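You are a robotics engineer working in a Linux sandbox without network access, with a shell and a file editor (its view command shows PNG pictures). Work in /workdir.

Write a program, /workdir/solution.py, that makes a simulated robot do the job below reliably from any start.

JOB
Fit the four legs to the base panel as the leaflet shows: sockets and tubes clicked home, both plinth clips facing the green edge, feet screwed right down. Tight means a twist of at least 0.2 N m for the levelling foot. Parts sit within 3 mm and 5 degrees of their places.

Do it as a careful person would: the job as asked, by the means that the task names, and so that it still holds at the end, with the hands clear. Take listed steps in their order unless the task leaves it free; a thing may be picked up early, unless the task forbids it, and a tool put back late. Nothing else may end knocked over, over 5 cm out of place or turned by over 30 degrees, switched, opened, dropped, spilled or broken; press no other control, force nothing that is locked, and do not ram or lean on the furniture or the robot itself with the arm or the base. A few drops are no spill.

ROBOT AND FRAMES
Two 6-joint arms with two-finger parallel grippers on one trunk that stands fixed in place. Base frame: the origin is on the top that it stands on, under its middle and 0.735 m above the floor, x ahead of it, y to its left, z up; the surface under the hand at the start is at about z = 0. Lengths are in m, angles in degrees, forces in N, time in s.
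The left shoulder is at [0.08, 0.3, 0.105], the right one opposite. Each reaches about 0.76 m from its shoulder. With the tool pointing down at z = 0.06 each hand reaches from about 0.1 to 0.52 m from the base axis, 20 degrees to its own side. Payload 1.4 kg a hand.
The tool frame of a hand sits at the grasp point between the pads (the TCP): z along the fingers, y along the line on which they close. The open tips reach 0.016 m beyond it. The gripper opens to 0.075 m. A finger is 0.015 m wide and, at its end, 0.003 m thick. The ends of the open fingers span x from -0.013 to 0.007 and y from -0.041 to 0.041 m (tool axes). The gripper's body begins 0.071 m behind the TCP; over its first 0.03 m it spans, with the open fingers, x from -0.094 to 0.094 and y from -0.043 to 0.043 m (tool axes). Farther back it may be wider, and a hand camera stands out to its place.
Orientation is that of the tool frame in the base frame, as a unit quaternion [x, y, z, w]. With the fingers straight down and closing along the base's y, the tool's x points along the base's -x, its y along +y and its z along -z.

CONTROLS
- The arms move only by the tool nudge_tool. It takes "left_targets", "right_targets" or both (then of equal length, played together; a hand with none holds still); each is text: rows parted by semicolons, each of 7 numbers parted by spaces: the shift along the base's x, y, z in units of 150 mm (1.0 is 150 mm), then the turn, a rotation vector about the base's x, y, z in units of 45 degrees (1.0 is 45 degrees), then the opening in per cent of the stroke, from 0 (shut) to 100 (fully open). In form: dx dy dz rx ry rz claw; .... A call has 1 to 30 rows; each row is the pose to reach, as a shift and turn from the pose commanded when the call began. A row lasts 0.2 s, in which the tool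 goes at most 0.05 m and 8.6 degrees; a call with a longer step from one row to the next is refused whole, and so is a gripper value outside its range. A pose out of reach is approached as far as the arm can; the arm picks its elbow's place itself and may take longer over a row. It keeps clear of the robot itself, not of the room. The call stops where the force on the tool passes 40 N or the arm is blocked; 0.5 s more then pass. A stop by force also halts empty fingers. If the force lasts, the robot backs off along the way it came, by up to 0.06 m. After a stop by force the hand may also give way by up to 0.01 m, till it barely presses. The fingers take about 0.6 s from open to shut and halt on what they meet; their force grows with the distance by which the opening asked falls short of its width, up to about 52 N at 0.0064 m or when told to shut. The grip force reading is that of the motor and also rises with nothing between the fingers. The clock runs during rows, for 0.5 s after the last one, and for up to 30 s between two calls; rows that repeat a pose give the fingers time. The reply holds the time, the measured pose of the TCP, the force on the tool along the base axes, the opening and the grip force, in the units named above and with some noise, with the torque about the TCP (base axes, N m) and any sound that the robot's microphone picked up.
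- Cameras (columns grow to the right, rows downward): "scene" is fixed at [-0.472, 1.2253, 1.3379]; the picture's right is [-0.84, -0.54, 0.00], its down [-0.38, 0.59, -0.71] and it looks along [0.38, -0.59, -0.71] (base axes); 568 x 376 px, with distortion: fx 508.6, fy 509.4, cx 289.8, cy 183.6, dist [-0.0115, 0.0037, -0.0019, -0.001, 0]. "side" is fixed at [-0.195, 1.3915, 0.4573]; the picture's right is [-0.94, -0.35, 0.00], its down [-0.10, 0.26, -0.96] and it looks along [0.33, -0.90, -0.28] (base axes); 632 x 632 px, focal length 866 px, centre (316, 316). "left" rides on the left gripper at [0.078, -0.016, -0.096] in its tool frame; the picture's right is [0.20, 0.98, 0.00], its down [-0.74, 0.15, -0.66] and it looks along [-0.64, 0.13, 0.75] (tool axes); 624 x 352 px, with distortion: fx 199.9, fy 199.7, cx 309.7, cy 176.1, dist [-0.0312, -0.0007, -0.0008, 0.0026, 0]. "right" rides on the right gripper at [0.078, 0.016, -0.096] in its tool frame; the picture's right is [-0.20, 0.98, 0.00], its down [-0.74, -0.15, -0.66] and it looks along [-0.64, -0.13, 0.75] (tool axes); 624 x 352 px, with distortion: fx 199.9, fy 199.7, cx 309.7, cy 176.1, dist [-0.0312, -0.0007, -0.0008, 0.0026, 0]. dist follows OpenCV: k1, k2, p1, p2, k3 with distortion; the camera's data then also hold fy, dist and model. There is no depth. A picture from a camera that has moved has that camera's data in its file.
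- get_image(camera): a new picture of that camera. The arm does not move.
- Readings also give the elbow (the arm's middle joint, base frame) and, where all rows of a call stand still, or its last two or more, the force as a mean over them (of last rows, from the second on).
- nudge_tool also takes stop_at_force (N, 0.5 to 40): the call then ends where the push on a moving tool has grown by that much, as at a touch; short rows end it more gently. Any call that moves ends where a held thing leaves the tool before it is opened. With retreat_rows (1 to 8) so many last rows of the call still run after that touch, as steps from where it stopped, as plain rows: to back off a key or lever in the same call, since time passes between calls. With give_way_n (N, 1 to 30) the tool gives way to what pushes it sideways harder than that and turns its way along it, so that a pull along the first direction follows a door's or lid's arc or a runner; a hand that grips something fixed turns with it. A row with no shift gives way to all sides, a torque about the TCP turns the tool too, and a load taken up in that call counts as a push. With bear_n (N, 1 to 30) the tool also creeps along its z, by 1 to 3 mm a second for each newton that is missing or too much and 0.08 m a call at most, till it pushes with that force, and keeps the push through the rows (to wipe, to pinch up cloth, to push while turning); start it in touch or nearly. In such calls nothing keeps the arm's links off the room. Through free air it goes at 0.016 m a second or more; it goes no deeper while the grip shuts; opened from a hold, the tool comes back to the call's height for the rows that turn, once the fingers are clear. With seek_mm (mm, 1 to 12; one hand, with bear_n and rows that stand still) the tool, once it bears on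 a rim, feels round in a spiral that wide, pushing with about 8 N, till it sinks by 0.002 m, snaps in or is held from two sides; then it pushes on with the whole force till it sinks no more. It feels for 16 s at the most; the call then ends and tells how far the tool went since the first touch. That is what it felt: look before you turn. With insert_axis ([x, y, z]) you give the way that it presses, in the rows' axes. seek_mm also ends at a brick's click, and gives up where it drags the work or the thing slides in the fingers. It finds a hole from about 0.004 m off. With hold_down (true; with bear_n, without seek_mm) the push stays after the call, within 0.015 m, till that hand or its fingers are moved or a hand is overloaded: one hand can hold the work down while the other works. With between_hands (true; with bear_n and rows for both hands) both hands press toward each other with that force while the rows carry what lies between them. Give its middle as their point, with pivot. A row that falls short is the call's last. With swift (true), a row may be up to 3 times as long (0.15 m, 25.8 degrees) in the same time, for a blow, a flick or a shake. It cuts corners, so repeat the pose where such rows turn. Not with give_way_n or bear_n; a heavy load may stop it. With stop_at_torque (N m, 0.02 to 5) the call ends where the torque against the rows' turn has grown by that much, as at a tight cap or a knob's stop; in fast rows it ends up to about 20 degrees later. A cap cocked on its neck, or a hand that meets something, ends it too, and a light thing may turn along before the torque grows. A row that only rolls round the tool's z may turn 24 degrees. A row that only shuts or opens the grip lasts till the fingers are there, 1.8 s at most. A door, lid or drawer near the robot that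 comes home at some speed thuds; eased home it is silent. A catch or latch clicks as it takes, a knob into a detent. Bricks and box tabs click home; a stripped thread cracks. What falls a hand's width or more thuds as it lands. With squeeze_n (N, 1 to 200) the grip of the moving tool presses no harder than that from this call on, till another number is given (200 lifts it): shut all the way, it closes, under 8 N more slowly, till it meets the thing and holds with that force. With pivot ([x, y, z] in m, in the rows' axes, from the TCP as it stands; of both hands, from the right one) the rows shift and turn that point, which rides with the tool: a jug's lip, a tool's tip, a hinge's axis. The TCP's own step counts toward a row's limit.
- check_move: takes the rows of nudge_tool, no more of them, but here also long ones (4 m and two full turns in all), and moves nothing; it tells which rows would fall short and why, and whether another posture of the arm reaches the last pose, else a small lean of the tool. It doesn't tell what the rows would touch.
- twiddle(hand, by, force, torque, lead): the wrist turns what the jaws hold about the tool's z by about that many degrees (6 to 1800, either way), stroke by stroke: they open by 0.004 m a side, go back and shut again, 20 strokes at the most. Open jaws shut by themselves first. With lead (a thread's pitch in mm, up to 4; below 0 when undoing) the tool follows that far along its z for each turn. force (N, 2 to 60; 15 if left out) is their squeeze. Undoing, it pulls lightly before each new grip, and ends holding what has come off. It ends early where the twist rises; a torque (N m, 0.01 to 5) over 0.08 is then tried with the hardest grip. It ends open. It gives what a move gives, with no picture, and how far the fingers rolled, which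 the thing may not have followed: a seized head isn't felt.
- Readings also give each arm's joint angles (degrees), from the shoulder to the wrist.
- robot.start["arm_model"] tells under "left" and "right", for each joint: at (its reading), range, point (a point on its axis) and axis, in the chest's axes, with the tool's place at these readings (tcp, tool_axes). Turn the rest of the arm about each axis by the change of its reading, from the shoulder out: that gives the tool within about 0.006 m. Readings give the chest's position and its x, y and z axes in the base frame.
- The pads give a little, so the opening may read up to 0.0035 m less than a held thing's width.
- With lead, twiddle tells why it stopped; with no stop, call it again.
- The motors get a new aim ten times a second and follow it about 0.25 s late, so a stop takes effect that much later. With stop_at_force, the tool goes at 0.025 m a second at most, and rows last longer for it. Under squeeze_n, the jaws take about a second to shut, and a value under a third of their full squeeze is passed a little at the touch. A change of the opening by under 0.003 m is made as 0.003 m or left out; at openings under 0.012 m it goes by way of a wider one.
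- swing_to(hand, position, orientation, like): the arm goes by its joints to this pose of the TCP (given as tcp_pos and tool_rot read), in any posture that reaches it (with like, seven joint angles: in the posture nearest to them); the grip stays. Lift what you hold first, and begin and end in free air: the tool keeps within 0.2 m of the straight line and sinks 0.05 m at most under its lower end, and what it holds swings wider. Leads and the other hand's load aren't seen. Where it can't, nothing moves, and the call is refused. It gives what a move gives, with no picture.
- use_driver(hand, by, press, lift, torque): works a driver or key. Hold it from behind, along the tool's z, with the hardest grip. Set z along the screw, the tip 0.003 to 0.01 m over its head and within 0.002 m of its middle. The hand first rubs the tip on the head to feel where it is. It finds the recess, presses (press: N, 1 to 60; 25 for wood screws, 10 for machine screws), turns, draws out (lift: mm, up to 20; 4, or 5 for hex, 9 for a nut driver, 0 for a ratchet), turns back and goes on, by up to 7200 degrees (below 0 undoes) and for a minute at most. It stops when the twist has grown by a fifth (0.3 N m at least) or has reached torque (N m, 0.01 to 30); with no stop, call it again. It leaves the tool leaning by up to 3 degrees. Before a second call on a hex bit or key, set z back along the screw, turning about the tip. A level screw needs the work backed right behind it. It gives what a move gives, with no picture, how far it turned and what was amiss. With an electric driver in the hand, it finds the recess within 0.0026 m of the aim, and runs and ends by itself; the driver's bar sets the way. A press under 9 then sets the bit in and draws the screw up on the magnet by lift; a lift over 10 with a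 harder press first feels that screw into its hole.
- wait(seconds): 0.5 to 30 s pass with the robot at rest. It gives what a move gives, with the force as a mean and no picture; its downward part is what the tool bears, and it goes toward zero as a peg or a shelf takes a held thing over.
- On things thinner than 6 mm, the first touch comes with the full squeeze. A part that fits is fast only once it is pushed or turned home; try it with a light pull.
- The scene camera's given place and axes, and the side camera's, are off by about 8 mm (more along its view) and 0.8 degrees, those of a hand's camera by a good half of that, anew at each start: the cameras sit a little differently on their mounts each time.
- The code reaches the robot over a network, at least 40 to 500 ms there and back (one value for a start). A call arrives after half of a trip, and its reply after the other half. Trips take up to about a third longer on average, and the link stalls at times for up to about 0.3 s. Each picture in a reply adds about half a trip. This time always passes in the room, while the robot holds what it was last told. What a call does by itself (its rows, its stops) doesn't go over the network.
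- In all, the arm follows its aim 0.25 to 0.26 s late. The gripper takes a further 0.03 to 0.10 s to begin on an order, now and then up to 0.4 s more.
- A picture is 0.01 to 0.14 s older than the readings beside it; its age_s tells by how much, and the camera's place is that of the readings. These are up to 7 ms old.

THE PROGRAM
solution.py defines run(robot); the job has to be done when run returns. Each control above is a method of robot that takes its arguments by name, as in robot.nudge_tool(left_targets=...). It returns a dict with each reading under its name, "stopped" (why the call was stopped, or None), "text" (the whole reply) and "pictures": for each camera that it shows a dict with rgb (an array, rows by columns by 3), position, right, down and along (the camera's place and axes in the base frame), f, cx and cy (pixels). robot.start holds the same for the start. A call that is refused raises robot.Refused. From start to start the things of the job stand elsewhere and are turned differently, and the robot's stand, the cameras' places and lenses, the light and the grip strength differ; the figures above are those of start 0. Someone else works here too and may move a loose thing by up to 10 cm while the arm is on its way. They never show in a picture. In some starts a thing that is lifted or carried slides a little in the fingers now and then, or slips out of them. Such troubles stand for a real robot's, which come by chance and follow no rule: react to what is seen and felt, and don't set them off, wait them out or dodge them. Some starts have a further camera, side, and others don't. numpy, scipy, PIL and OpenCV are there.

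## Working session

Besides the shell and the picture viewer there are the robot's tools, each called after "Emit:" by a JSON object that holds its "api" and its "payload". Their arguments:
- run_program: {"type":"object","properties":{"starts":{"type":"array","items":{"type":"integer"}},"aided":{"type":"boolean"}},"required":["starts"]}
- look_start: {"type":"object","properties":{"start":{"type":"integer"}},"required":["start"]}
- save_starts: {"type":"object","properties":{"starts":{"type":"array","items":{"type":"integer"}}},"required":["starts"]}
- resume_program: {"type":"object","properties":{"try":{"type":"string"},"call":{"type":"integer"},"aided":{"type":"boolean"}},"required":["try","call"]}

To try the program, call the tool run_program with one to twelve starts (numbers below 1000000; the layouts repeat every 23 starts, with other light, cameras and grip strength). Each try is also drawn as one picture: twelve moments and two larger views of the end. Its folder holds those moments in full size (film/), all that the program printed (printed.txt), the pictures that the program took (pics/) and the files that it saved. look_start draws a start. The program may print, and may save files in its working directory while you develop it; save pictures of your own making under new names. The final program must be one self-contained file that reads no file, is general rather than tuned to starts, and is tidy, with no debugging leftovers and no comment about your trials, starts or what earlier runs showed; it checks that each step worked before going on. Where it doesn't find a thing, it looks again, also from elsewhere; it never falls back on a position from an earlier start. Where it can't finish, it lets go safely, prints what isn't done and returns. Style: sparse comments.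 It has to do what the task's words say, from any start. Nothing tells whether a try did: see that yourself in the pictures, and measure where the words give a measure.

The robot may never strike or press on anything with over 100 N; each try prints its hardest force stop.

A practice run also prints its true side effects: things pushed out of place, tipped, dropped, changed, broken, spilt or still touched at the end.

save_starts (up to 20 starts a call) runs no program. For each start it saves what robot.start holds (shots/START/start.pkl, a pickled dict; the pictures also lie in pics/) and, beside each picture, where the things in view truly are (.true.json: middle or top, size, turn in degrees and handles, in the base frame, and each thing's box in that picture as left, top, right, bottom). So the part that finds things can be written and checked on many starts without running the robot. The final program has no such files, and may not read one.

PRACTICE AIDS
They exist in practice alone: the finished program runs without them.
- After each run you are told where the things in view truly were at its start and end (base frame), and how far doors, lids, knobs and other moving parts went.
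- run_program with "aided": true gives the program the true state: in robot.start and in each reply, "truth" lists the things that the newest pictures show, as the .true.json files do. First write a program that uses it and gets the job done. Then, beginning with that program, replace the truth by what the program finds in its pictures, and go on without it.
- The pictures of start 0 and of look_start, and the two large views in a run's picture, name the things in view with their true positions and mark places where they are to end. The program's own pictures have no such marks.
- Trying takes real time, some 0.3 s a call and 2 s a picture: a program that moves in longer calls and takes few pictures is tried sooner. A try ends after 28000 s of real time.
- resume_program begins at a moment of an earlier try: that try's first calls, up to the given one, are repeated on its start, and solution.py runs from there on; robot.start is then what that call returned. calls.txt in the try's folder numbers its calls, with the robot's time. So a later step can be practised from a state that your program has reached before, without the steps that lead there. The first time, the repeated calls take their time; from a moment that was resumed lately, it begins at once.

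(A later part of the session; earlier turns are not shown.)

```bash
cd /workdir/dev; cat job.py
```

```text
# The job

HALF = {'socket': 0.022, 'tube': 0.0535, 'clip': 0.009, 'foot': 0.021}
HOLES = {'socket': (2, 3, 0, 1), 'tube': (2, 3, 0, 1), 'clip': (0, 1), 'foot': (0, 1, 2, 3)}
CORNERS = 'front right', 'front left', 'back right', 'back left'
PITCH, BOTTOMED, TIGHT, PRESS = 0.003, 0.17, 0.29, 28


class Seat:
    """Where one part of one leg belongs; the part first meets the leg when it is higher by entry."""
    LEVEL = {'socket': 0.010, 'tube': 0.058, 'clip': 0.041, 'foot': 0.104}
    ENTRY = {'socket': 0.012, 'tube': 0.0275, 'clip': 0.0795, 'foot': 0.0285}

    def __init__(self, panel, kind, hole):
        self.panel, self.kind, self.hole, self.below, self.part, self.done = panel, kind, hole, [], None, False
        self.T = pose(rz(np.pi), Panel.holes[hole] + self.LEVEL[kind] * EZ)
        self.entry = self.ENTRY[kind]
        self.release = {'clip': 0.006, 'foot': 0.011}.get(kind, 0.0)
        self.push = {'socket': 0.8, 'tube': 0.2}.get(kind, 0.0)

    def __str__(self):
        return 'the %s %s' % (CORNERS[self.hole], self.kind)

    @property
    def pose(self):
        return self.panel.T @ self.T

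    def miss(self, part):
        """The part's lower end sideways, its height above its place, and its lean."""
        T = inv(self.pose) @ part.pose
        return np.r_[apply(T, -HALF[self.kind] * EZ)[:2], T[2, 3], T[:2, 2]]

    def turned(self):
        T = inv(self.pose) @ self.part.pose
        return np.arctan2(T[1, 0], T[0, 0])


class Wrench:
    """A hand at a foot, with the turns that it can give it in one stroke."""

    def __init__(self, arm, seat, hold, start, length):
        self.arm, self.seat, self.hold, self.start, self.length = arm, seat, hold, start, length

    def tool(self, angles, sunk=0.0):
        height = np.maximum(self.seat.miss(self.seat.part)[2] - sunk, 0) + 0 * angles
        return raised(self.seat.pose @ pose(rz(self.start - angles)), height[..., None]) @ self.hold

    def turn(self, angle, down, aside=0.0):
        """Turn the gripped foot clockwise, bearing on it with these forces; gives the twist at the end."""
        arm, point = self.arm, self.seat.part.pose[:3, 3]
        angles = np.linspace(0, angle, 2 + int(angle / (8 * DEG)))[1:]
        path = arm.readings_for(self.tool(angles, PITCH * angles / (2 * np.pi)))
        plain = np.array(arm.lead(path))
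        force = aside * unit((point - arm_base(arm.hand)) * [1, 1, 0]) - down * EZ
        push = arm.pushing(path, point, force) - path
        share = next((k for k in np.linspace(1, 0.05, 20) if arm.allowed(plain + k * push, path, MOST_OVERREACH - 0.006).all()), 0)
        arm.play(arm.rows(plain + share * push, 0.9))
        resistance = arm.torque[2]
        note('stroke', angle / DEG, down * share, aside, twist(inv(self.tool(angle)) @ arm.pose) * MM, arm.force, arm.torque, arm.width)
        if down > 4:
            arm.play(arm.rows([path[-1]], 0.6))
        return resistance


class Job(Cell):
    def __init__(self, robot):
        super().__init__(robot)
        self.seats, self.snags, self.attempt, self.rests = [], [], None, None

    def snag_cost(self, part, arm, grasp):
        """Ways that went wrong before are the less welcome."""
        return sum(3.0 * (a is arm) + 5.0 * (a is arm and g is grasp) for p, a, g in self.snags if np.linalg.norm(p - part.pose[:3, 3]) < 0.02)

    def choose(self, seats):
        """The part, arm and grasp for the first seat, such that all of these seats are served best."""
        kind = seats[0].kind
        loose = [p for p in self.parts if p.kind == kind and p.parent is None]
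        ways = [(arm, grasp) for arm in self.arms for grasp in GRASPS[kind]]
        picks = np.array([[pick_costs(self, arm, part, grasp).min() + self.snag_cost(part, arm, grasp) for arm, grasp in ways] for part in loose])
        places = np.array([[seat_costs(self, arm, loose[0], grasp, seat).min() for arm, grasp in ways] for seat in seats])
        one_armed = (places.reshape(len(seats), 1, 2, -1).min(3) + picks.reshape(len(loose), 2, -1).min(2)).min(2)
        costs = np.minimum((places[:, None] + picks).min(2), np.minimum(one_armed + REGRASP, 4 * REGRASP))
        costs[0] += NEVER * (picks.min(1) >= NEVER)
        j = linear_sum_assignment(costs)[1][0]
        note('choose', costs)
        part, total, self.rests = loose[j], picks[j] + places[0], None
        if total.min() > REGRASP:
            *self.rests, to_go = detours(self, part, ways, places[0])
            total = picks[j] + to_go
        if total.min() >= NEVER:
            raise Halted('no %s can be reached' % kind)
        return part, *ways[total.argmin()]

    def reach(self, arm, part, grasp, turn):
        """Bring the open fingers round the part."""
        def tool():
            return part.pose @ turn @ grasp.T

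        note('reach', arm.hand, part.kind, part.pose[:3, 3], 'tilt', grasp.tilt)
        self.attempt = part.pose[:3, 3], arm, grasp
        self.park(arm.other)
        self.travel(arm, arm.readings_for(backed(tool(), 0.055)), grasp.opening)
        tolerance = np.r_[0.0015, 0.002, 0.0012, [3 * DEG] * 3]
        if part.parent is None:
            part.loosen(part.unrest())
        if not self.observe(arm, [part])[part].sound and part.parent is None:
            self.drop(part)
            raise Halted('the %s has moved' % part.kind)
        arm.low = True
        arm.slide(backed(tool(), 0.003))
        arm.align(np.eye(4), tool(), tolerance)
        self.observe(arm, [part])
        arm.align(np.eye(4), tool(), 1.3 * tolerance)

    def clasp(self, arm, part, grasp, turn):
        arm.grip(0.0, 200)
        arm.wait()
        note('gripped', arm.width, twist(inv(part.pose @ turn @ grasp.T) @ arm.pose) * MM)
        if abs(arm.width + 0.001 - grasp.width) > 0.005:
            if part.parent is None:
                self.drop(part)
            raise Halted('the fingers missed the %s' % part.kind)
        part.T = part.T @ turn
        part.attach(arm)
        arm.held, arm.grasp, arm.held_width = part, grasp, arm.width
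        part.loosen(np.r_[0.0007, 0.006, 0.0007, 5 * DEG, DEG, 5 * DEG])
        axis = part.T[:3, 2]
        part.bind(np.array([np.r_[EY, 0, 0, 0], np.r_[0, 0, 0, np.cross(axis, EY)]]),
                  np.array([inv(grasp.T)[1, 3] - part.T[1, 3], -axis[1]]), [0.0002, 0.4 * DEG])

    def fetch(self, seats):
        kind = seats[0].kind
        if self.missing(kind):
            self.search(kind)
        if not any(p.kind == kind and p.parent is None for p in self.parts):
            raise Halted('no %s was found' % kind)
        part, arm, grasp = self.choose(seats)
        turn = TURNS[pick_costs(self, arm, part, grasp).argmin()]
        self.reach(arm, part, grasp, turn)
        self.clasp(arm, part, grasp, turn)
        arm.slide(raised(arm.pose, 0.03))
        arm.low, arm.tries = False, 0
        self.check_hold(arm)

    def check_hold(self, arm):
        """See how the part sits in the fingers; it may have slid."""
        part = arm.held
        part.loosen(np.r_[0.0003, 0, 0.0003, 0, 0.3 * DEG, 0])
        fit = self.observe(arm, [part])[part]
        if arm.lost_hold():
            raise Halted('the %s slipped out' % part.kind)
        if not fit.sound:
            before = self.belief.P.copy()
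            part.loosen(np.r_[0.004, 0, 0.004, 0, 10 * DEG, 0])
            fit = self.match(arm.shot, [part], max(0.72, fit.quality + 0.15))[part]
            if not fit.sound:
                self.belief.P = before
        note('in hand', arm.width, twist(part.T @ arm.grasp.T) * MM, fit.sound)

    def withdraw(self, arm, upward=False):
        arm.slide(raised(arm.pose, 0.09) if upward else backed(arm.pose, 0.055))
        arm.low = False

    def let_go(self, arm, parent):
        part, arm.held = arm.held, None
        part.attach(parent)
        part.loosen(spread(0.001, 0.001, 1, 1))
        arm.grip(arm.grasp.opening)
        self.withdraw(arm, parent and part.kind == 'clip')

    def put_down(self, arm):
        """Lay the held part where it can be taken up again in a better way."""
        part = arm.held
        poses, rest = self.rests or (resting_places(self, part), 0)
        costs = stances(self, arm, part.kind, poses, inv(part.T), arm.grasp.opening, [part]) + np.reshape(rest, (-1, 1))
        if costs.min(initial=NEVER) >= NEVER:
            self.rests = None
            raise Halted('there is no room to put the %s down' % part.kind)
        i, k = np.unravel_index(costs.argmin(), costs.shape)
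        note('put down', costs.min(), poses[i][:3, 3], poses[i][:3, 2])
        goal = poses[i] @ TURNS[k]
        self.travel(arm, arm.readings_for(raised(goal, 0.03) @ inv(part.T)))
        self.check_hold(arm)
        arm.low = True
        arm.slide(raised(goal, 0.008) @ inv(part.T))
        arm.align(part.T, goal, np.r_[0.005, 0.005, 0.003, 2 * DEG, 2 * DEG, 6 * DEG], hover=0.006)
        arm.sink(part.pose[:3, 3], part.pose[2, 3] - goal[2, 3] + 0.001)
        self.let_go(arm, None)
        part.T = pose(goal[:3, :3], np.r_[part.T[:2, 3], goal[2, 3]])
        self.belief.reset(part.slot, part.unrest())
        self.observe(arm, [part])

    def engage(self, arm, seat, turn, height, slack):
        """Line the held part up over what it meets at this height above its place, and lower it a little way in."""
        part, tip = arm.held, shift(-HALF[seat.kind] * EZ)
        tolerance = np.r_[slack, slack, 0.003, 1.5 * DEG, 1.5 * DEG, (2 if part.kind == 'clip' else 6) * DEG]
        for offset in (0, 0, EX, -EX, EY, -EY):
            goal = seat.pose @ turn @ shift(0.0015 * offset * np.ones(3))
            arm.slide(raised(goal, height + 0.009) @ inv(part.T), 0.3)
            for _ in range(3):
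                self.check_hold(arm)
                if arm.align(part.T @ tip, raised(goal, height) @ tip, tolerance, hover=0.006) == 0:
                    break
            note('hover', seat.miss(part) * MM[:5])
            arm.sink(part.pose[:3, 3], seat.miss(part)[2] - height + 0.003)
            note('sunk', seat.miss(part) * MM[:5], arm.force)
            if np.linalg.norm((inv(goal) @ part.pose @ tip)[:2, 3]) < 0.001 + 2 * slack:
                arm.bear(arm.readings_for(raised(goal, height - 0.012) @ inv(part.T)), part.pose[:3, 3], 6 * (part.kind == 'socket'))
                note('tried', seat.miss(part) * MM[:5], arm.force)
                if seat.miss(part)[2] < height - 0.0045:
                    return
        raise Halted('the %s does not go in' % part.kind)

    def press_home(self, arm, seat, turn):
        """Push harder and harder till the part snaps in."""
        part = arm.held
        q = arm.readings_for(seat.pose @ turn @ inv(part.T))
        for force in (3, 12, 17, 22, 27, 32, 36):
            given = arm.bear(q, seat.pose[:3, 3], force)
            note('push', given, seat.miss(part) * MM[:5], arm.force, arm.width)
            if 'snap' in arm.heard or given < force:
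                break
        arm.bear(q, seat.pose[:3, 3], 0, 0.3)

    def thread_clip(self, arm, seat):
        """Lead the clip over the tube's shoulder and down to the socket."""
        part = arm.held
        if seat.miss(part)[2] > 0.046:
            self.engage(arm, seat, np.eye(4), 0.046, 0.0007)
        for height in (0.02, 0.005):
            arm.slide(raised(seat.pose, height) @ inv(part.T), 0.15)
            self.check_hold(arm)
            note('clip', seat.miss(part) * MM[:5], seat.turned() / DEG, arm.force)
        arm.align(part.T, raised(seat.pose, 0.003), np.r_[0.0015, 0.0015, 0.003, 2 * DEG, 2 * DEG, 1.5 * DEG], tries=4)

    def settle(self, arm, seat, turn, length=0.0):
        """Bring the held part, which is on its leg, as far as this grip can, and let go of it."""
        part = arm.held
        if part.kind == 'clip':
            self.thread_clip(arm, seat)
        elif part.kind == 'foot':
            arm.bear(arm.readings_for(raised(seat.pose @ turn, seat.release) @ inv(part.T)), part.pose[:3, 3], 1)
            self.check_hold(arm)
            if length:
                Wrench(arm, seat, inv(part.T), twist(turn)[5], length).turn(length, 2)
        else:
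            self.press_home(arm, seat, turn)
        self.leave(arm, seat)

    def deliver(self, arm, seat):
        part = arm.held
        costs = seat_costs(self, arm, part, arm.grasp, seat, inv(part.T))
        note('deliver', seat.hole, costs.min())
        arm.tries += 1
        if arm.tries > 2 or costs.min() > (3 * REGRASP if self.rests is None else self.rests[1].min()):
            return self.put_down(arm)
        start, length = sweep(costs) if part.kind == 'foot' and costs.min() < 20 else (costs.argmin() * 10 * DEG, 0)
        turn = pose(rz(start))
        self.travel(arm, arm.readings_for(raised(seat.pose @ turn, seat.entry + 0.025) @ inv(part.T)))
        self.check_hold(arm)
        arm.low = True
        self.engage(arm, seat, turn, seat.entry, 0.001 if part.kind == 'clip' else 0.0006)
        seat.part, part.below = part, seat.below
        self.settle(arm, seat, turn, length)

    def leave(self, arm, seat):
        self.panel.loosen(spread(0.0004, 0, 0, 0.1))
        self.let_go(arm, self.panel)
        self.review(seat, arm)

    def review(self, seat, arm):
        """See where the part on the leg has got to."""
        part = seat.part
        snapped, height = 'snap' in arm.heard, max(seat.miss(part)[2], 0)
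        if snapped or part.kind == 'clip' and height < 0.012:
            height = 0.0
        part.T = raised(seat.T @ pose(rz(seat.turned())), height)
        self.belief.reset(part.slot, spread(0.0004, 0.0003, 0.5, 1) if snapped else spread(0.0008, 0.002, 1.2, 1.5))
        seen = self.observe(arm, [part])[part].sound
        if not seen:
            part.loosen(spread(0.001, 0.003, 2, 2))
            seen = any(self.observe(other, [part])[part].sound for other in self.inspect(part, 2))
        note('left', seen, seat.miss(part) * MM[:5], seat.turned() / DEG)
        note('truth', arm, part)
        if part.kind == 'clip':
            seat.done = seen and seat.miss(part)[2] < 0.002
        elif part.kind != 'foot':
            seat.done = snapped or seen and seat.miss(part)[2] < 0.001 and part.presses > 0
            part.presses += 1
        if not seen and not seat.done:
            seat.part = None
            self.drop(part)

    def take_up(self, seat):
        """Take a part that stands on its leg in the best grasp for the rest of the work."""
        part = seat.part
        if part.kind != 'clip':
            part.T = raised(seat.T, seat.miss(part)[2])
        options = [(pick_costs(self, arm, part, grasp, push=2.0 * (seat.push > 0))[0] + self.snag_cost(part, arm, grasp), arm, grasp)
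                   for arm in self.arms for grasp in GRASPS[part.kind] if not grasp.by_wall]
        costs, arm, grasp = min(options, key=lambda o: o[0].min())
        if costs.min() >= NEVER:
            raise Halted('%s cannot be reached' % seat)
        turn = TURNS[costs.argmin()]
        self.reach(arm, part, grasp, turn)
        self.clasp(arm, part, grasp, turn)
        self.snags.append(self.attempt)
        self.settle(arm, seat, turn)

    def wrench_for(self, seat, firm=False):
        """Bring a hand to the foot in the way that gives the longest strokes or, if firm, the hardest pressure."""
        part, options = seat.part, []
        for arm in self.arms:
            for grasp in GRASPS['foot']:
                costs = stances(self, arm, 'foot', [seat.pose], grasp.T, grasp.opening, [part, *seat.below], seat.miss(part)[2], 0.0)[0]
                Q = np.nan_to_num(arm.readings_for(seat.pose @ TURNS @ grasp.T))
                for force in range(PRESS, 10, -2) if firm else (0,):
                    start, length = sweep(costs + NEVER * ~arm.can_press(Q, seat.pose[:3, 3], force), 7 if firm else 17)
                    if length > 25 * DEG:
                        options.append((length / DEG + 15 * force - 0.25 * abs(grasp.tilt) - 3 * self.snag_cost(part, arm, grasp), arm, grasp, start, length))
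        if not options:
            raise Halted('there is no room to turn %s' % seat)
        _, arm, grasp, start, length = max(options, key=lambda o: o[0])
        note('screw', arm.hand, grasp.tilt, start / DEG, length / DEG, firm)
        part.T = pose(seat.T[:3, :3], part.T[:3, 3])
        self.reach(arm, part, grasp, pose(rz(start)))
        return Wrench(arm, seat, grasp.T, start, length)

    def wind(self, wrench, angle, down=2, aside=0):
        """One stroke on the foot; gives the twist that it met."""
        arm, seat, part = wrench.arm, wrench.seat, wrench.seat.part
        arm.grip(0.0, 200 if down > 4 else 30)
        if abs(arm.width - 0.0565) > 0.004:
            raise Halted('the fingers missed %s' % seat)
        resistance = wrench.turn(angle, down, aside)
        arm.grip(STROKE)
        part.T = raised(part.T, -np.clip(seat.miss(part)[2], 0, PITCH * angle / (2 * np.pi)))
        part.loosen(spread(0.0005, 0.001, 0.3, 0))
        for other in seat.below:
            other.loosen(spread(0.0002, 0, 0.2, 0))
        return resistance

    def rewind(self, wrench, angle):
        """Swing the open hand back for the next stroke, and see how low the foot is."""
        arm, part = wrench.arm, wrench.seat.part
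        arm.follow(arm.readings_for(wrench.tool(np.linspace(angle, 0, 2 + int(angle / (8 * DEG)))[1:])))
        self.observe(arm, [part])
        note('foot', wrench.seat.miss(part) * MM[:5])
        note('truth', arm, part)
        arm.align(np.eye(4), wrench.tool(0.0), np.r_[0.0025, 0.0025, 0.002, 2.5 * DEG, 2.5 * DEG, 3 * DEG], tries=4)

    def run_down(self, seat):
        """Turn the foot lightly till it is nearly down."""
        wrench, heights = self.wrench_for(seat), [seat.miss(seat.part)[2]]
        per_turn = int(np.ceil(2 * np.pi / wrench.length))
        while heights[-1] > 0.0012 and (len(heights) <= per_turn or heights[-1] < heights[-1 - per_turn] - PITCH / 3):
            self.wind(wrench, wrench.length)
            self.rewind(wrench, wrench.length)
            heights.append(seat.miss(seat.part)[2])
        self.withdraw(wrench.arm)

    def tighten(self, seat):
        """Turn the foot while pressing the leg on the panel, so that the leg only spins under more than the twist wanted."""
        wrench, twists = self.wrench_for(seat, True), [0.0]
        while True:
            spins = sum(t > BOTTOMED for t in twists)
            twists.append(self.wind(wrench, wrench.length, PRESS, np.clip(3 * (spins - 1), 0, 6)))
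            if spins and np.mean(twists[-2:]) > TIGHT:
                break
            if spins > 4 or len(twists) * wrench.length > 600 * DEG:
                raise Halted('%s turns but does not get tight' % seat)
            self.rewind(wrench, wrench.length)
        note('tight', seat.hole, np.array(twists))
        self.withdraw(wrench.arm)

    def screw(self, seat):
        if seat.miss(seat.part)[2] > 0.002:
            self.run_down(seat)
        self.tighten(seat)
        if seat.miss(seat.part)[2] > 0.0035:
            raise Halted('%s jams before it is down' % seat)
        seat.done = True

    def find_plate(self, seat):
        """Find how the clip on this leg is turned; tells whether its plate was plainly seen."""
        clip, turns, scores = seat.part, pose(rz(np.arange(0, 360, 1.5) * DEG)), None
        others, clip.T = [p for p in self.parts if p is not clip], seat.T
        for arm in self.inspect(clip, 3):
            self.observe(arm, without=clip)
            scores = np.array([evidence(arm.shot, inv(arm.camera), clip.shape, seat.pose @ turn, others) for turn in turns]) + (0 if scores is None else scores)
            clip.T = seat.T @ turns[scores.argmax()]
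            self.belief.reset(clip.slot, spread(0.0006, 0.0003, 0.5, 2))
            seen = scores.max() > np.median(scores) + 15 and self.match(arm.shot, [clip])[clip].sound
            note('plate', seat.hole, seen, scores.max(), np.median(scores), seat.turned() / DEG, seat.miss(clip) * MM[:5])
            note('truth', None, clip)
            if seen:
                return True
        if scores is None:
            raise Halted('%s cannot be seen' % seat)
        return False

    def face_clip(self, seat):
        """Tightening spins the leg and its clip; spin them on, the tightening way, till the plate faces the green edge again."""
        foot = next(s for s in self.seats if s.kind == 'foot' and s.hole == seat.hole)
        for _ in range(8):
            seen = self.find_plate(seat)
            if seen and abs(seat.turned()) < 2.5 * DEG:
                return
            left = seat.turned() % (2 * np.pi) if seen else np.pi
            left += DEG if left < 40 * DEG else -8 * DEG
            wrench = self.wrench_for(foot)
            strokes = int(np.ceil(left / wrench.length))
            for k in range(strokes):
                if k:
                    self.rewind(wrench, left / strokes)
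                self.wind(wrench, left / strokes)
            self.withdraw(wrench.arm)
        raise Halted('%s does not face the green edge' % seat)

    def recover(self, seat):
        """Get the hands into free air after a step that went wrong."""
        for arm in self.arms:
            arm.wait()
            arm.resync()
            if arm.held and arm.held is seat.part:
                self.leave(arm, seat)
            elif arm.held and arm.lost_hold():
                self.drop(arm.held)
                arm.held = None
            if arm.low:
                arm.low = False
                if arm.held:
                    arm.slide(raised(arm.pose, 0.03))
                else:
                    arm.grip(max(arm.opening, min(arm.width + 0.016, STROKE)))
                    self.withdraw(arm)

    def persist(self, seat, step, done, most=16):
        """Repeat a step till it is done, recovering from whatever goes wrong."""
        trouble = None
        for _ in range(most):
            try:
                if trouble:
                    self.recover(seat)
                else:
                    step()
                trouble = None
            except Halted as why:
                note('TROUBLE', why)
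                trouble = why
                self.snags += [self.attempt] if self.attempt else []
                self.attempt = None
            if done() and not trouble:
                return
        raise Halted(trouble or 'gave up on %s' % seat)

    def advance(self, seat):
        holder = next((arm for arm in self.arms if arm.held), None)
        if holder:
            self.deliver(holder, seat)
        elif seat.part is None:
            self.fetch([s for s in self.seats if s.kind == seat.kind and not s.done])
        elif seat.kind == 'foot':
            self.screw(seat)
        else:
            self.take_up(seat)

    def check_clip(self, seat):
        def step():
            self.face_clip(seat)
            seat.done = True

        seat.done = False
        self.persist(seat, step, lambda: seat.done, 6)

    def work(self):
        if self.panel is None:
            self.survey()
            self.seats = [Seat(self.panel, kind, hole) for kind, holes in HOLES.items() for hole in holes]
        clips = [s for s in self.seats if s.kind == 'clip']
        for seat in self.seats:
            if not seat.done:
                note('checkpoint', self)
                for arm in self.arms:
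                    arm.heard = ''
                seat.below = [s.part for s in self.seats if s.hole == seat.hole and s.done]
                self.persist(seat, lambda: self.advance(seat), lambda: seat.done)
                if seat.kind == 'foot' and seat.hole < len(clips):
                    self.check_clip(clips[seat.hole])
        note('checkpoint', self)
        for seat in clips:
            self.check_clip(seat)

    def wind_up(self):
        """Leave the hands empty and clear."""
        def step():
            for arm in self.arms:
                if arm.held:
                    self.put_down(arm)
            for arm in self.arms:
                self.park(arm)

        self.rests = None
        self.persist(next((s for s in self.seats if not s.done), None), step, lambda: not any(arm.held or arm.low for arm in self.arms), 6)


def run(robot):
    job = Job(robot)
    for stage in (job.work, job.wind_up):
        try:
            stage()
        except Halted as why:
            print('Stopped:', why)
    undone = [str(seat) for seat in job.seats if not seat.done] if job.seats else ['the whole job']
    print('Not done: ' + ', '.join(undone) if undone else 'All four legs are fitted.')
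```

```bash
cd /workdir/dev; cat arm.py plan.py
```

```text
# Moving an arm

STIFFNESS = np.array([80, 80, 80, 10, 10, 10.0])
STROKE, MOST_OVERREACH = 0.075, 0.121
SUBSETS = [[j for j in range(6) if n >> j & 1] for n in range(1, 64)]
MAST = Shape([(0.03, -0.1, 0.7), (0.052, -0.1, 0.075)])
SHOULDER = Shape([(0.04, -0.11, 0.0)], [([-0.041, -0.105, -0.11], [0.041, 0.105, -0.045])])


def link_balls(at):
    """Balls along the upper arm, the forearm and the wrist."""
    s, e, w, c = (at[..., i:i + 1, :] for i in range(1, 5))
    t = np.linspace(0.25, 1, 4)[:, None]
    return np.concatenate([s + t * (e - s), e + t * (w - e), c], -2)


def elbow_room(hand, Q):
    """How far each row of joints is from where the robot would stop the arm to spare its own body."""
    T, at, _ = chain(hand, Q)
    balls = np.vstack([hand_balls(hand, STROKE)[:-7:3], hand_balls(hand, STROKE)[-7:-2]])
    P, radius = apply(T, balls[:, :3]), balls[:, 3]
    s, upper = at[:, 1:2], at[:, 2:3] - at[:, 1:2]
    t = np.clip(((P - s) * upper).sum(2) / UPPER ** 2, 0, 1)
    least = (np.linalg.norm(P - s - t[..., None] * upper, axis=2) - 0.048 + 0.03 * t - radius).min(1)
    P, radius = np.concatenate([P, link_balls(at)[:, 4:]], 1), np.r_[radius, [0.04] * 5]
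    for shape, origin in ((MAST, 0), *((SHOULDER, arm_base(side)) for side in SIGN)):
        least = np.minimum(least, (shape.distance(P - origin) - radius).min(1))
    return least


class Halted(Exception):
    """A step did not work out."""


class Arm(Linkage):
    def __init__(self, robot, hand, belief):
        super().__init__(hand, belief)
        self.robot, self.opening, self.squeeze, self.heard = robot, STROKE, None, ''
        self.held, self.grasp, self.held_width, self.tries, self.shot = None, None, 0.0, 0, None
        self.q = read_joints(hand, robot.start[hand + '_joint angles'])
        self.aim, self.in_step, self.low, self.other = self.q, False, False, None
        self.take(robot.start)

    def take(self, reply):
        q = read_joints(self.hand, reply[self.hand + '_joint angles'])
        T = fk(self.hand, q)
        J = point_jacobian(self.hand, q, T[:3, 3])[:3]
        q = q + J.T @ np.linalg.solve(J @ J.T + 0.25 ** 2 * np.eye(3), reply[self.hand + '_tcp_pos'] - T[:3, 3])
        step = q - self.q
        self.drift = np.abs(step).max()
        self.moved(q, np.where(np.abs(step) > 2 * DEG, np.tanh((self.aim - q) / (0.1 * DEG)),
                               np.clip(self.lean + (np.abs(step) > 0.1 * DEG) * step / (0.15 * DEG), -1, 1)))
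        self.force = np.array(reply.get(self.hand + '_mean force', reply[self.hand + '_force']), float)
        self.torque = np.array(reply[self.hand + '_torque'], float)
        self.width = reply[self.hand + '_finger_gap']
        self.heard += reply['text']
        self.reply = reply

    def order(self, control, **arguments):
        try:
            return getattr(self.robot, control)(**arguments)
        except self.robot.Refused as why:
            raise Halted('the %s arm was refused: %s' % (self.hand, why))

    def lost_hold(self):
        return self.width < 0.4 * self.held_width

    def wait(self, seconds=0.5):
        self.take(self.robot.wait(seconds=seconds))

    def swing(self, q):
        """Go by an absolute order, which also tells exactly what the arm is aiming at."""
        T = fk(self.hand, q)
        reply = self.order('swing_to', hand=self.hand, position=T[:3, 3].tolist(), orientation=Rot.from_matrix(T[:3, :3]).as_quat().tolist())
        self.aim, self.in_step = q, True
        self.take(reply)
        if reply['stopped']:
            self.lose_step()

    def lose_step(self):
        """A stop makes both arms aim at where they stand."""
        for arm in (self, self.other):
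            arm.aim, arm.in_step = arm.q, False

    def resync(self):
        if not self.in_step and not self.low:
            self.swing(np.clip(self.q, LOW + DEG, HIGH - DEG))

    def play(self, aims, openings=None, **options):
        """One row for each of these joint aims."""
        openings = [self.opening] * len(aims) if openings is None else openings
        if self.squeeze:
            options['squeeze_n'], self.squeeze = self.squeeze, None
        for i in range(0, len(aims), 30):
            before = self.aim
            T0, T = fk(self.hand, before), fk(self.hand, np.array(aims[i:i + 30]))
            rows = np.c_[(T[:, :3, 3] - T0[:3, 3]) / 0.15, Rot.from_matrix(T[:, :3, :3] @ T0[:3, :3].T).as_rotvec(degrees=True) / 45,
                         np.clip(np.array(openings[i:i + 30]) / STROKE * 100, 0, 100)]
            reply = self.order('nudge_tool', **{self.hand + '_targets': '; '.join(' '.join('%.5f' % v for v in r) for r in rows)}, **options)
            self.aim, self.opening = aims[i + len(T) - 1], openings[i + len(T) - 1]
            self.take(reply)
            short = re.search(r'out of reach.*?row (\d+)', reply['text'])
            if reply['stopped']:
                self.lose_step()
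                raise Halted('the %s arm %s' % (self.hand, reply['stopped']))
            if short:
                self.aim, self.in_step = [before, *aims[i:]][int(short[1]) - 1], False
                raise Halted('the %s arm fell short' % self.hand)

    def rows(self, aims, speed=1.0):
        """Rows along straight joint paths through the aims."""
        rows, q = [], self.aim
        if not np.isfinite(aims).all():
            raise Halted('the %s arm cannot reach there' % self.hand)
        for goal in aims:
            T = fk(self.hand, np.linspace(q, goal, 41))
            turn = Rot.from_matrix(T[1:, :3, :3] @ np.swapaxes(T[:-1, :3, :3], 1, 2)).magnitude()
            most = max(np.linalg.norm(np.diff(T[:, :3, 3], axis=0), axis=1).max() / 0.048, turn.max() / (8.4 * DEG))
            rows += list(np.linspace(q, goal, 1 + max(1, int(np.ceil(40 * most / speed))))[1:])
            q = goal
        return rows

    def friction(self, q):
        """How far each joint comes to rest behind its aim."""
        weight = np.abs(weight_torque(*chain(self.hand, q)))
        return (np.array([0.27, 0.25, 0.3, 0.6, 0.6, 0.6]) + np.array([0, 0.11, 0.12, 0.45, 0, 0]) * weight) * DEG

    def slack(self, share):
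        """The present aim, eased so that no joint is about to slip."""
        band = share * self.friction(self.q)
        return self.q + np.clip(self.aim - self.q, -band, band)

    def lead(self, path):
        """Aims that make the joints pass along the path in spite of friction."""
        steps = np.diff([self.q, *path], axis=0)
        return [np.clip(q + self.friction(q) * np.tanh(d / (0.4 * DEG)), LOW - DEG, HIGH + DEG) for q, d in zip(path, steps)]

    def follow(self, path, speed=1.0, **options):
        rows = self.rows(self.lead(path), speed)
        self.play(rows + rows[-1:], **options)

    def grip(self, opening, squeeze=None):
        self.squeeze = squeeze
        self.play([self.aim] * 2, [opening] * 2)

    def line(self, start, end, step=0.015):
        """Joint path along the straight line between two true tool poses."""
        d = twist(inv(start) @ end)
        n = int(np.ceil(max(np.linalg.norm(d[:3]) / step, np.linalg.norm(d[3:]) / (8 * DEG), 1)))
        return self.readings_for(np.array([start @ nudge(d * k / n) for k in range(1, n + 1)]))

    def jacobian_at(self, point):
        return point_jacobian(self.hand, self.angles(), apply(inv(self.stand()), point))

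    def slide(self, goal, speed=0.4):
        self.follow(self.line(self.pose, goal), speed)

    def align(self, frame, goal, tolerance, hover=None, tries=12):
        """Bring a frame of the hand to the goal, moving the few joints that do it best; gives the number of moves.

        With hover it stays that much higher, at the place from which the shoulder alone lowers it onto the goal."""
        W = adjoint(pose(goal[:3, :3].T)) / tolerance[:, None]
        for moves in range(tries):
            T = self.pose @ frame
            e, J = np.r_[goal[:3, 3] - T[:3, 3], twist(goal @ inv(T))[3:]], self.jacobian_at(T[:3, 3])
            if hover:
                slide = J[:, 1] / J[2, 1] - np.eye(6)[2]
                e, J = e - slide * e[2] + hover * np.eye(6)[2], J - np.outer(slide, J[2])
            e, J = W @ e, W @ J
            note('  align', e, (self.aim - self.q) / DEG)
            if (np.abs(e) < [1, 1, 1, 1.5, 1.5, 1.2]).all():
                return moves
            options = []
            for joints in SUBSETS:
                A = J[:, joints]
                d = np.linalg.solve(A.T @ A + np.eye(len(joints)) / (4 * DEG) ** 2, A.T @ e)
                options.append((((e - A @ d) ** 2).sum() + ((A * 0.17 * DEG) ** 2).sum() + ((d / (4 * DEG)) ** 2).sum(), joints, d))
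            _, joints, d = min(options, key=lambda o: o[0])
            lag, band = self.aim - self.q, self.friction(self.q)
            aim = self.slack(0.4)
            aim[joints] = self.q[joints] + d + np.sign(d) * np.clip(np.sign(d) * lag[joints], band[joints], 2.2 * band[joints])
            if margin(aim) < -DEG:
                break
            self.play(self.rows([aim]) + [aim])
        return tries

    def sink(self, point, depth):
        """Lower the point with the shoulder alone."""
        aim = self.slack(0.25)
        self.play([aim])
        aim = aim.copy()
        aim[1] = self.q[1] - depth / self.jacobian_at(point)[2, 1] + self.friction(self.q)[1]
        self.play(self.rows([aim], 0.1) + [aim] * 2)

    def pushing(self, q, point, force):
        """The aim at which the joints, standing at q, press with this force at the point."""
        _, at, axes = chain(self.hand, q + self.sag(q))
        return q + np.cross(axes, apply(inv(self.stand()), point)[..., None, :] - at) @ force / STIFFNESS

    def can_press(self, Q, point, force):
        return self.allowed(self.pushing(Q, point, -force * EZ), Q, MOST_OVERREACH - 0.008)

    def bear(self, q, point, force, speed=0.2):
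        """Press down toward the joints q, but no harder than the robot allows; gives the force that was asked."""
        aims = np.linspace(self.q, self.pushing(q, point, -force * EZ), 41)
        k = np.flatnonzero(self.allowed(aims, self.q)).max(initial=0)
        self.play(self.rows([aims[k]], speed) + [aims[k]] * 2)
        return force * k / 40

    def allowed(self, aims, q, most=MOST_OVERREACH):
        """Which aims the robot accepts while the joints are held at q."""
        near = np.linalg.norm(fk(self.hand, aims)[:, :3, 3] - fk(self.hand, q)[..., :3, 3], axis=1) < most
        return near & (elbow_room(self.hand, aims) > 0.002) & (margin(aims) > -1.5 * DEG)

    def look(self):
        for _ in range(3):
            self.wait()
            if self.drift < 0.17 * DEG:
                break
        shot = Shot(self.robot.get_image(camera=self.hand)['pictures'][self.hand])
        shot.arm, shot.joints = self, (self.q, self.lean)
        unsure = np.sqrt(np.diag(self.belief.P)[self.slot][self.MOUNT][:3].max())
        for P in (finger_points(self.width, -1), finger_points(self.width, 1), rail_points(self.width) - [0, 0, 0.008]):
            shot.hide(apply(inv(self.mount), P), int(2 + 2500 * unsure))
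        self.shot = shot
        return shot


# Choosing grasps

class Grasp:
    """The tool's pose in a part's frame, and the part's width between the pads."""

    def __init__(self, width, height, tilt, turn=0, back=0.0, ahead=0.0, aside=0.0, gape=0.02, cost=0.0):
        self.T = shift(ahead * EX) @ pose(rz(turn * DEG)) @ pose(tool_rot(0, tilt * DEG), [-back, aside, height])
        self.width, self.opening, self.cost, self.tilt = width, min(width + gape, STROKE), cost, tilt
        self.by_wall = aside != 0


GRASPS = {'socket': [Grasp(0.043, 0.015, t, cost=(t < 0 or t > 45) * 2.0) for t in (-60, -45, -30, -15, 0, 10, 20, 30, 45, 60)],
          'tube': [Grasp(0.031, 0.038, t) for t in (0, 15, 30, 45)] +
                  [Grasp(w, h, t, back=np.sign(t) * 0.005, gape=0.016, cost=c + extra) for w, h, extra in ((0.034, 0.002, 0), (0.031, 0.036, 2))
                   for t, c in ((60, 0), (70, 1), (90, 2), (-45, 0), (-55, 1), (-70, 2), (-90, 2), (-125, 2), (115, 2))],
          'clip': [Grasp(0.042, 0.012, t, turn + off, gape=0.016, cost=abs(off) / 10 + (t / 30) ** 4) for turn in (0, 180) for off in (0, -22, 22) for t in (-20, 0, 15, 30, 45)] +
                  [Grasp(0.056, 0.012, t, turn, ahead=0.007, cost=(t / 30) ** 4) for turn in (90, -90) for t in (-20, 0, 15, 30, 45)] +
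                  [Grasp(0.0075, 0.013, t, side * turn, back=0.0065, aside=side * 0.0172, gape=0.017, cost=3) for side in (-1, 1) for turn in range(-10, 191, 25) for t in (10, 30)],
          'foot': [Grasp(0.0574, 0.017, t, cost=(t < 0) * 2.0) for t in (-30, -15, 0, 10, 20, 30, 40, 50)]}
RESTS = {'socket': [pose(rz(a) @ ry(27.5 * DEG), 0.022 * EZ) for a in np.arange(0, 360, 90) * DEG],
         'tube': [shift(0.0535 * EZ)] + [pose(rz(a) @ ry(np.pi / 2), 0.017 * EZ) for a in np.arange(0, 360, 45) * DEG],
         'clip': [pose(rz(a), 0.009 * EZ) for a in np.arange(0, 360, 30) * DEG],
         'foot': [shift(0.021 * EZ)]}
TURNS = pose(rz(np.arange(0, 360, 10) * DEG))
NEVER, REGRASP = 1000.0, 12.0


def raised(T, by):
    return shift(by * EZ) @ T


def backed(T, by):
    """The tool pose drawn back, half upward and half along the fingers."""
    return shift(by * unit(EZ - T[..., :3, 2])) @ T


def stances(room, arm, kind, poses, hold, opening, skip, low=0.0, high=0.03, push=0.0):
    """The cost of having the tool at hold in the frame of a part, for each of its poses and each turn about its axis."""
    tool = np.array(poses)[:, None] @ TURNS[:1 if kind == 'clip' else None] @ hold
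    cost = np.full(tool.shape[:2], NEVER)
    ok = (np.abs(tool[..., 2, 1]) < 0.55) & (tool[..., 2, 2] < -0.25)
    Q = arm.readings_for(np.array([raised(tool[ok], low), raised(tool[ok], high), backed(raised(tool[ok], low), 0.055)]))
    spare = margin(Q).min(0)
    Q, spare, ok[ok] = Q[:, spare > 0], spare[spare > 0], spare > 0
    if ok.any():
        gap = room.clearance(arm, Q.reshape(-1, 6), opening, skip=skip, resting=True).reshape(3, -1).min(0)
        T, at, axes = chain(arm.hand, Q[0])
        levers = np.cross(axes, T[:, None, :3, 3] - at)[:, 3:, 2]
        cramped = (np.maximum(0.016 - gap, 0) / 0.005) ** 2 + (np.maximum(14 * DEG - spare, 0) / (6 * DEG)) ** 2 + 20 * ((gap < 0.002) | (spare < 3 * DEG))
        awkward = ((levers / 0.06) ** 2).sum(1) * (0.05 + push) + 0.2 * Q[0, :, 5] ** 2 + (T[:, 2, 1] / 0.25) ** 2
        for force in (18, 24, 30) if push else ():
            awkward += 4 * push * ~arm.can_press(Q[0], (tool[ok] @ inv(hold))[:, :3, 3], force)
        cost[ok] = np.where(gap < -0.002, NEVER, cramped + awkward)
    return cost


def pick_costs(room, arm, part, grasp, poses=None, push=0.0):
    return grasp.cost + stances(room, arm, part.kind, [part.pose] if poses is None else poses, grasp.T, grasp.opening, [part, *part.below], push=push)


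def seat_costs(room, arm, part, grasp, seat, hold=None, low=None):
    return NEVER * grasp.by_wall + stances(room, arm, part.kind, [seat.pose], grasp.T if hold is None else hold, grasp.opening, [part, *seat.below],
                                           seat.release if low is None else low, seat.entry + 0.025, seat.push)[0]


def sweep(costs, most=17):
    """The longest run of usable turns: the angle at its anticlockwise end, and its length."""
    ok = np.tile(costs < 20, 2)
    runs = [min(np.argmin(np.r_[ok[k + len(costs):k:-1], False]), most + 1) for k in range(len(costs))]
    k = int(np.argmax([n - 0.01 * np.roll(costs, -k - 1)[::-1][:n].sum() for k, n in enumerate(runs)]))
    return k * 10 * DEG, (runs[k] - 1) * 10 * DEG


def resting_places(room, part):
    """Poses in which the part could be put down for a fresh grip: mid-panel, and on bare table before each arm."""
    cells = GRID[::8, ::8]
    others = np.vstack([beads(p.kind, p.pose)[0][:, :2] for p in room.parts if p is not part] + [np.ones(2)])
    free = np.minimum(np.linalg.norm(cells[..., None, :] - others, axis=3).min(2) - 0.03, room.litter[::8, ::8] + 0.02)
    spots = [room.panel.T[:3, 3]] if np.linalg.norm(others - room.panel.T[:2, 3], axis=1).min() > 0.1 else []
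    for arm in room.arms:
        reach = np.linalg.norm(cells - arm_base(arm.hand)[:2], axis=2)
        score = np.where(room.table(0.07)[::8, ::8], np.minimum(free, 0.1) - 0.2 * np.abs(reach - 0.33), 0)
        for _ in range(2):
            at = np.unravel_index(score.argmax(), score.shape)
            if free[at] > (0.065 if part.kind == 'tube' else 0.045) and score[at] > 0:
                spots.append(np.r_[cells[at], 0])
            score[np.linalg.norm(cells - cells[at], axis=2) < 0.12] = 0
    return np.array([shift(p) @ rest for p in spots for rest in RESTS[part.kind]]).reshape(-1, 4, 4)


def detours(room, part, ways, direct):
    """Resting places with the cost still to come from each, and that cost for each way of holding the part."""
    poses = resting_places(room, part)
    there = np.array([pick_costs(room, arm, part, grasp, poses).min(1) for arm, grasp in ways])
    to_go, rest = direct, None
    for _ in range(3):
        rest = (there + to_go[:, None]).min(0, initial=NEVER) + REGRASP
        to_go = np.minimum(direct, (there + rest).min(1, initial=NEVER))
    return poses, rest, to_go
```

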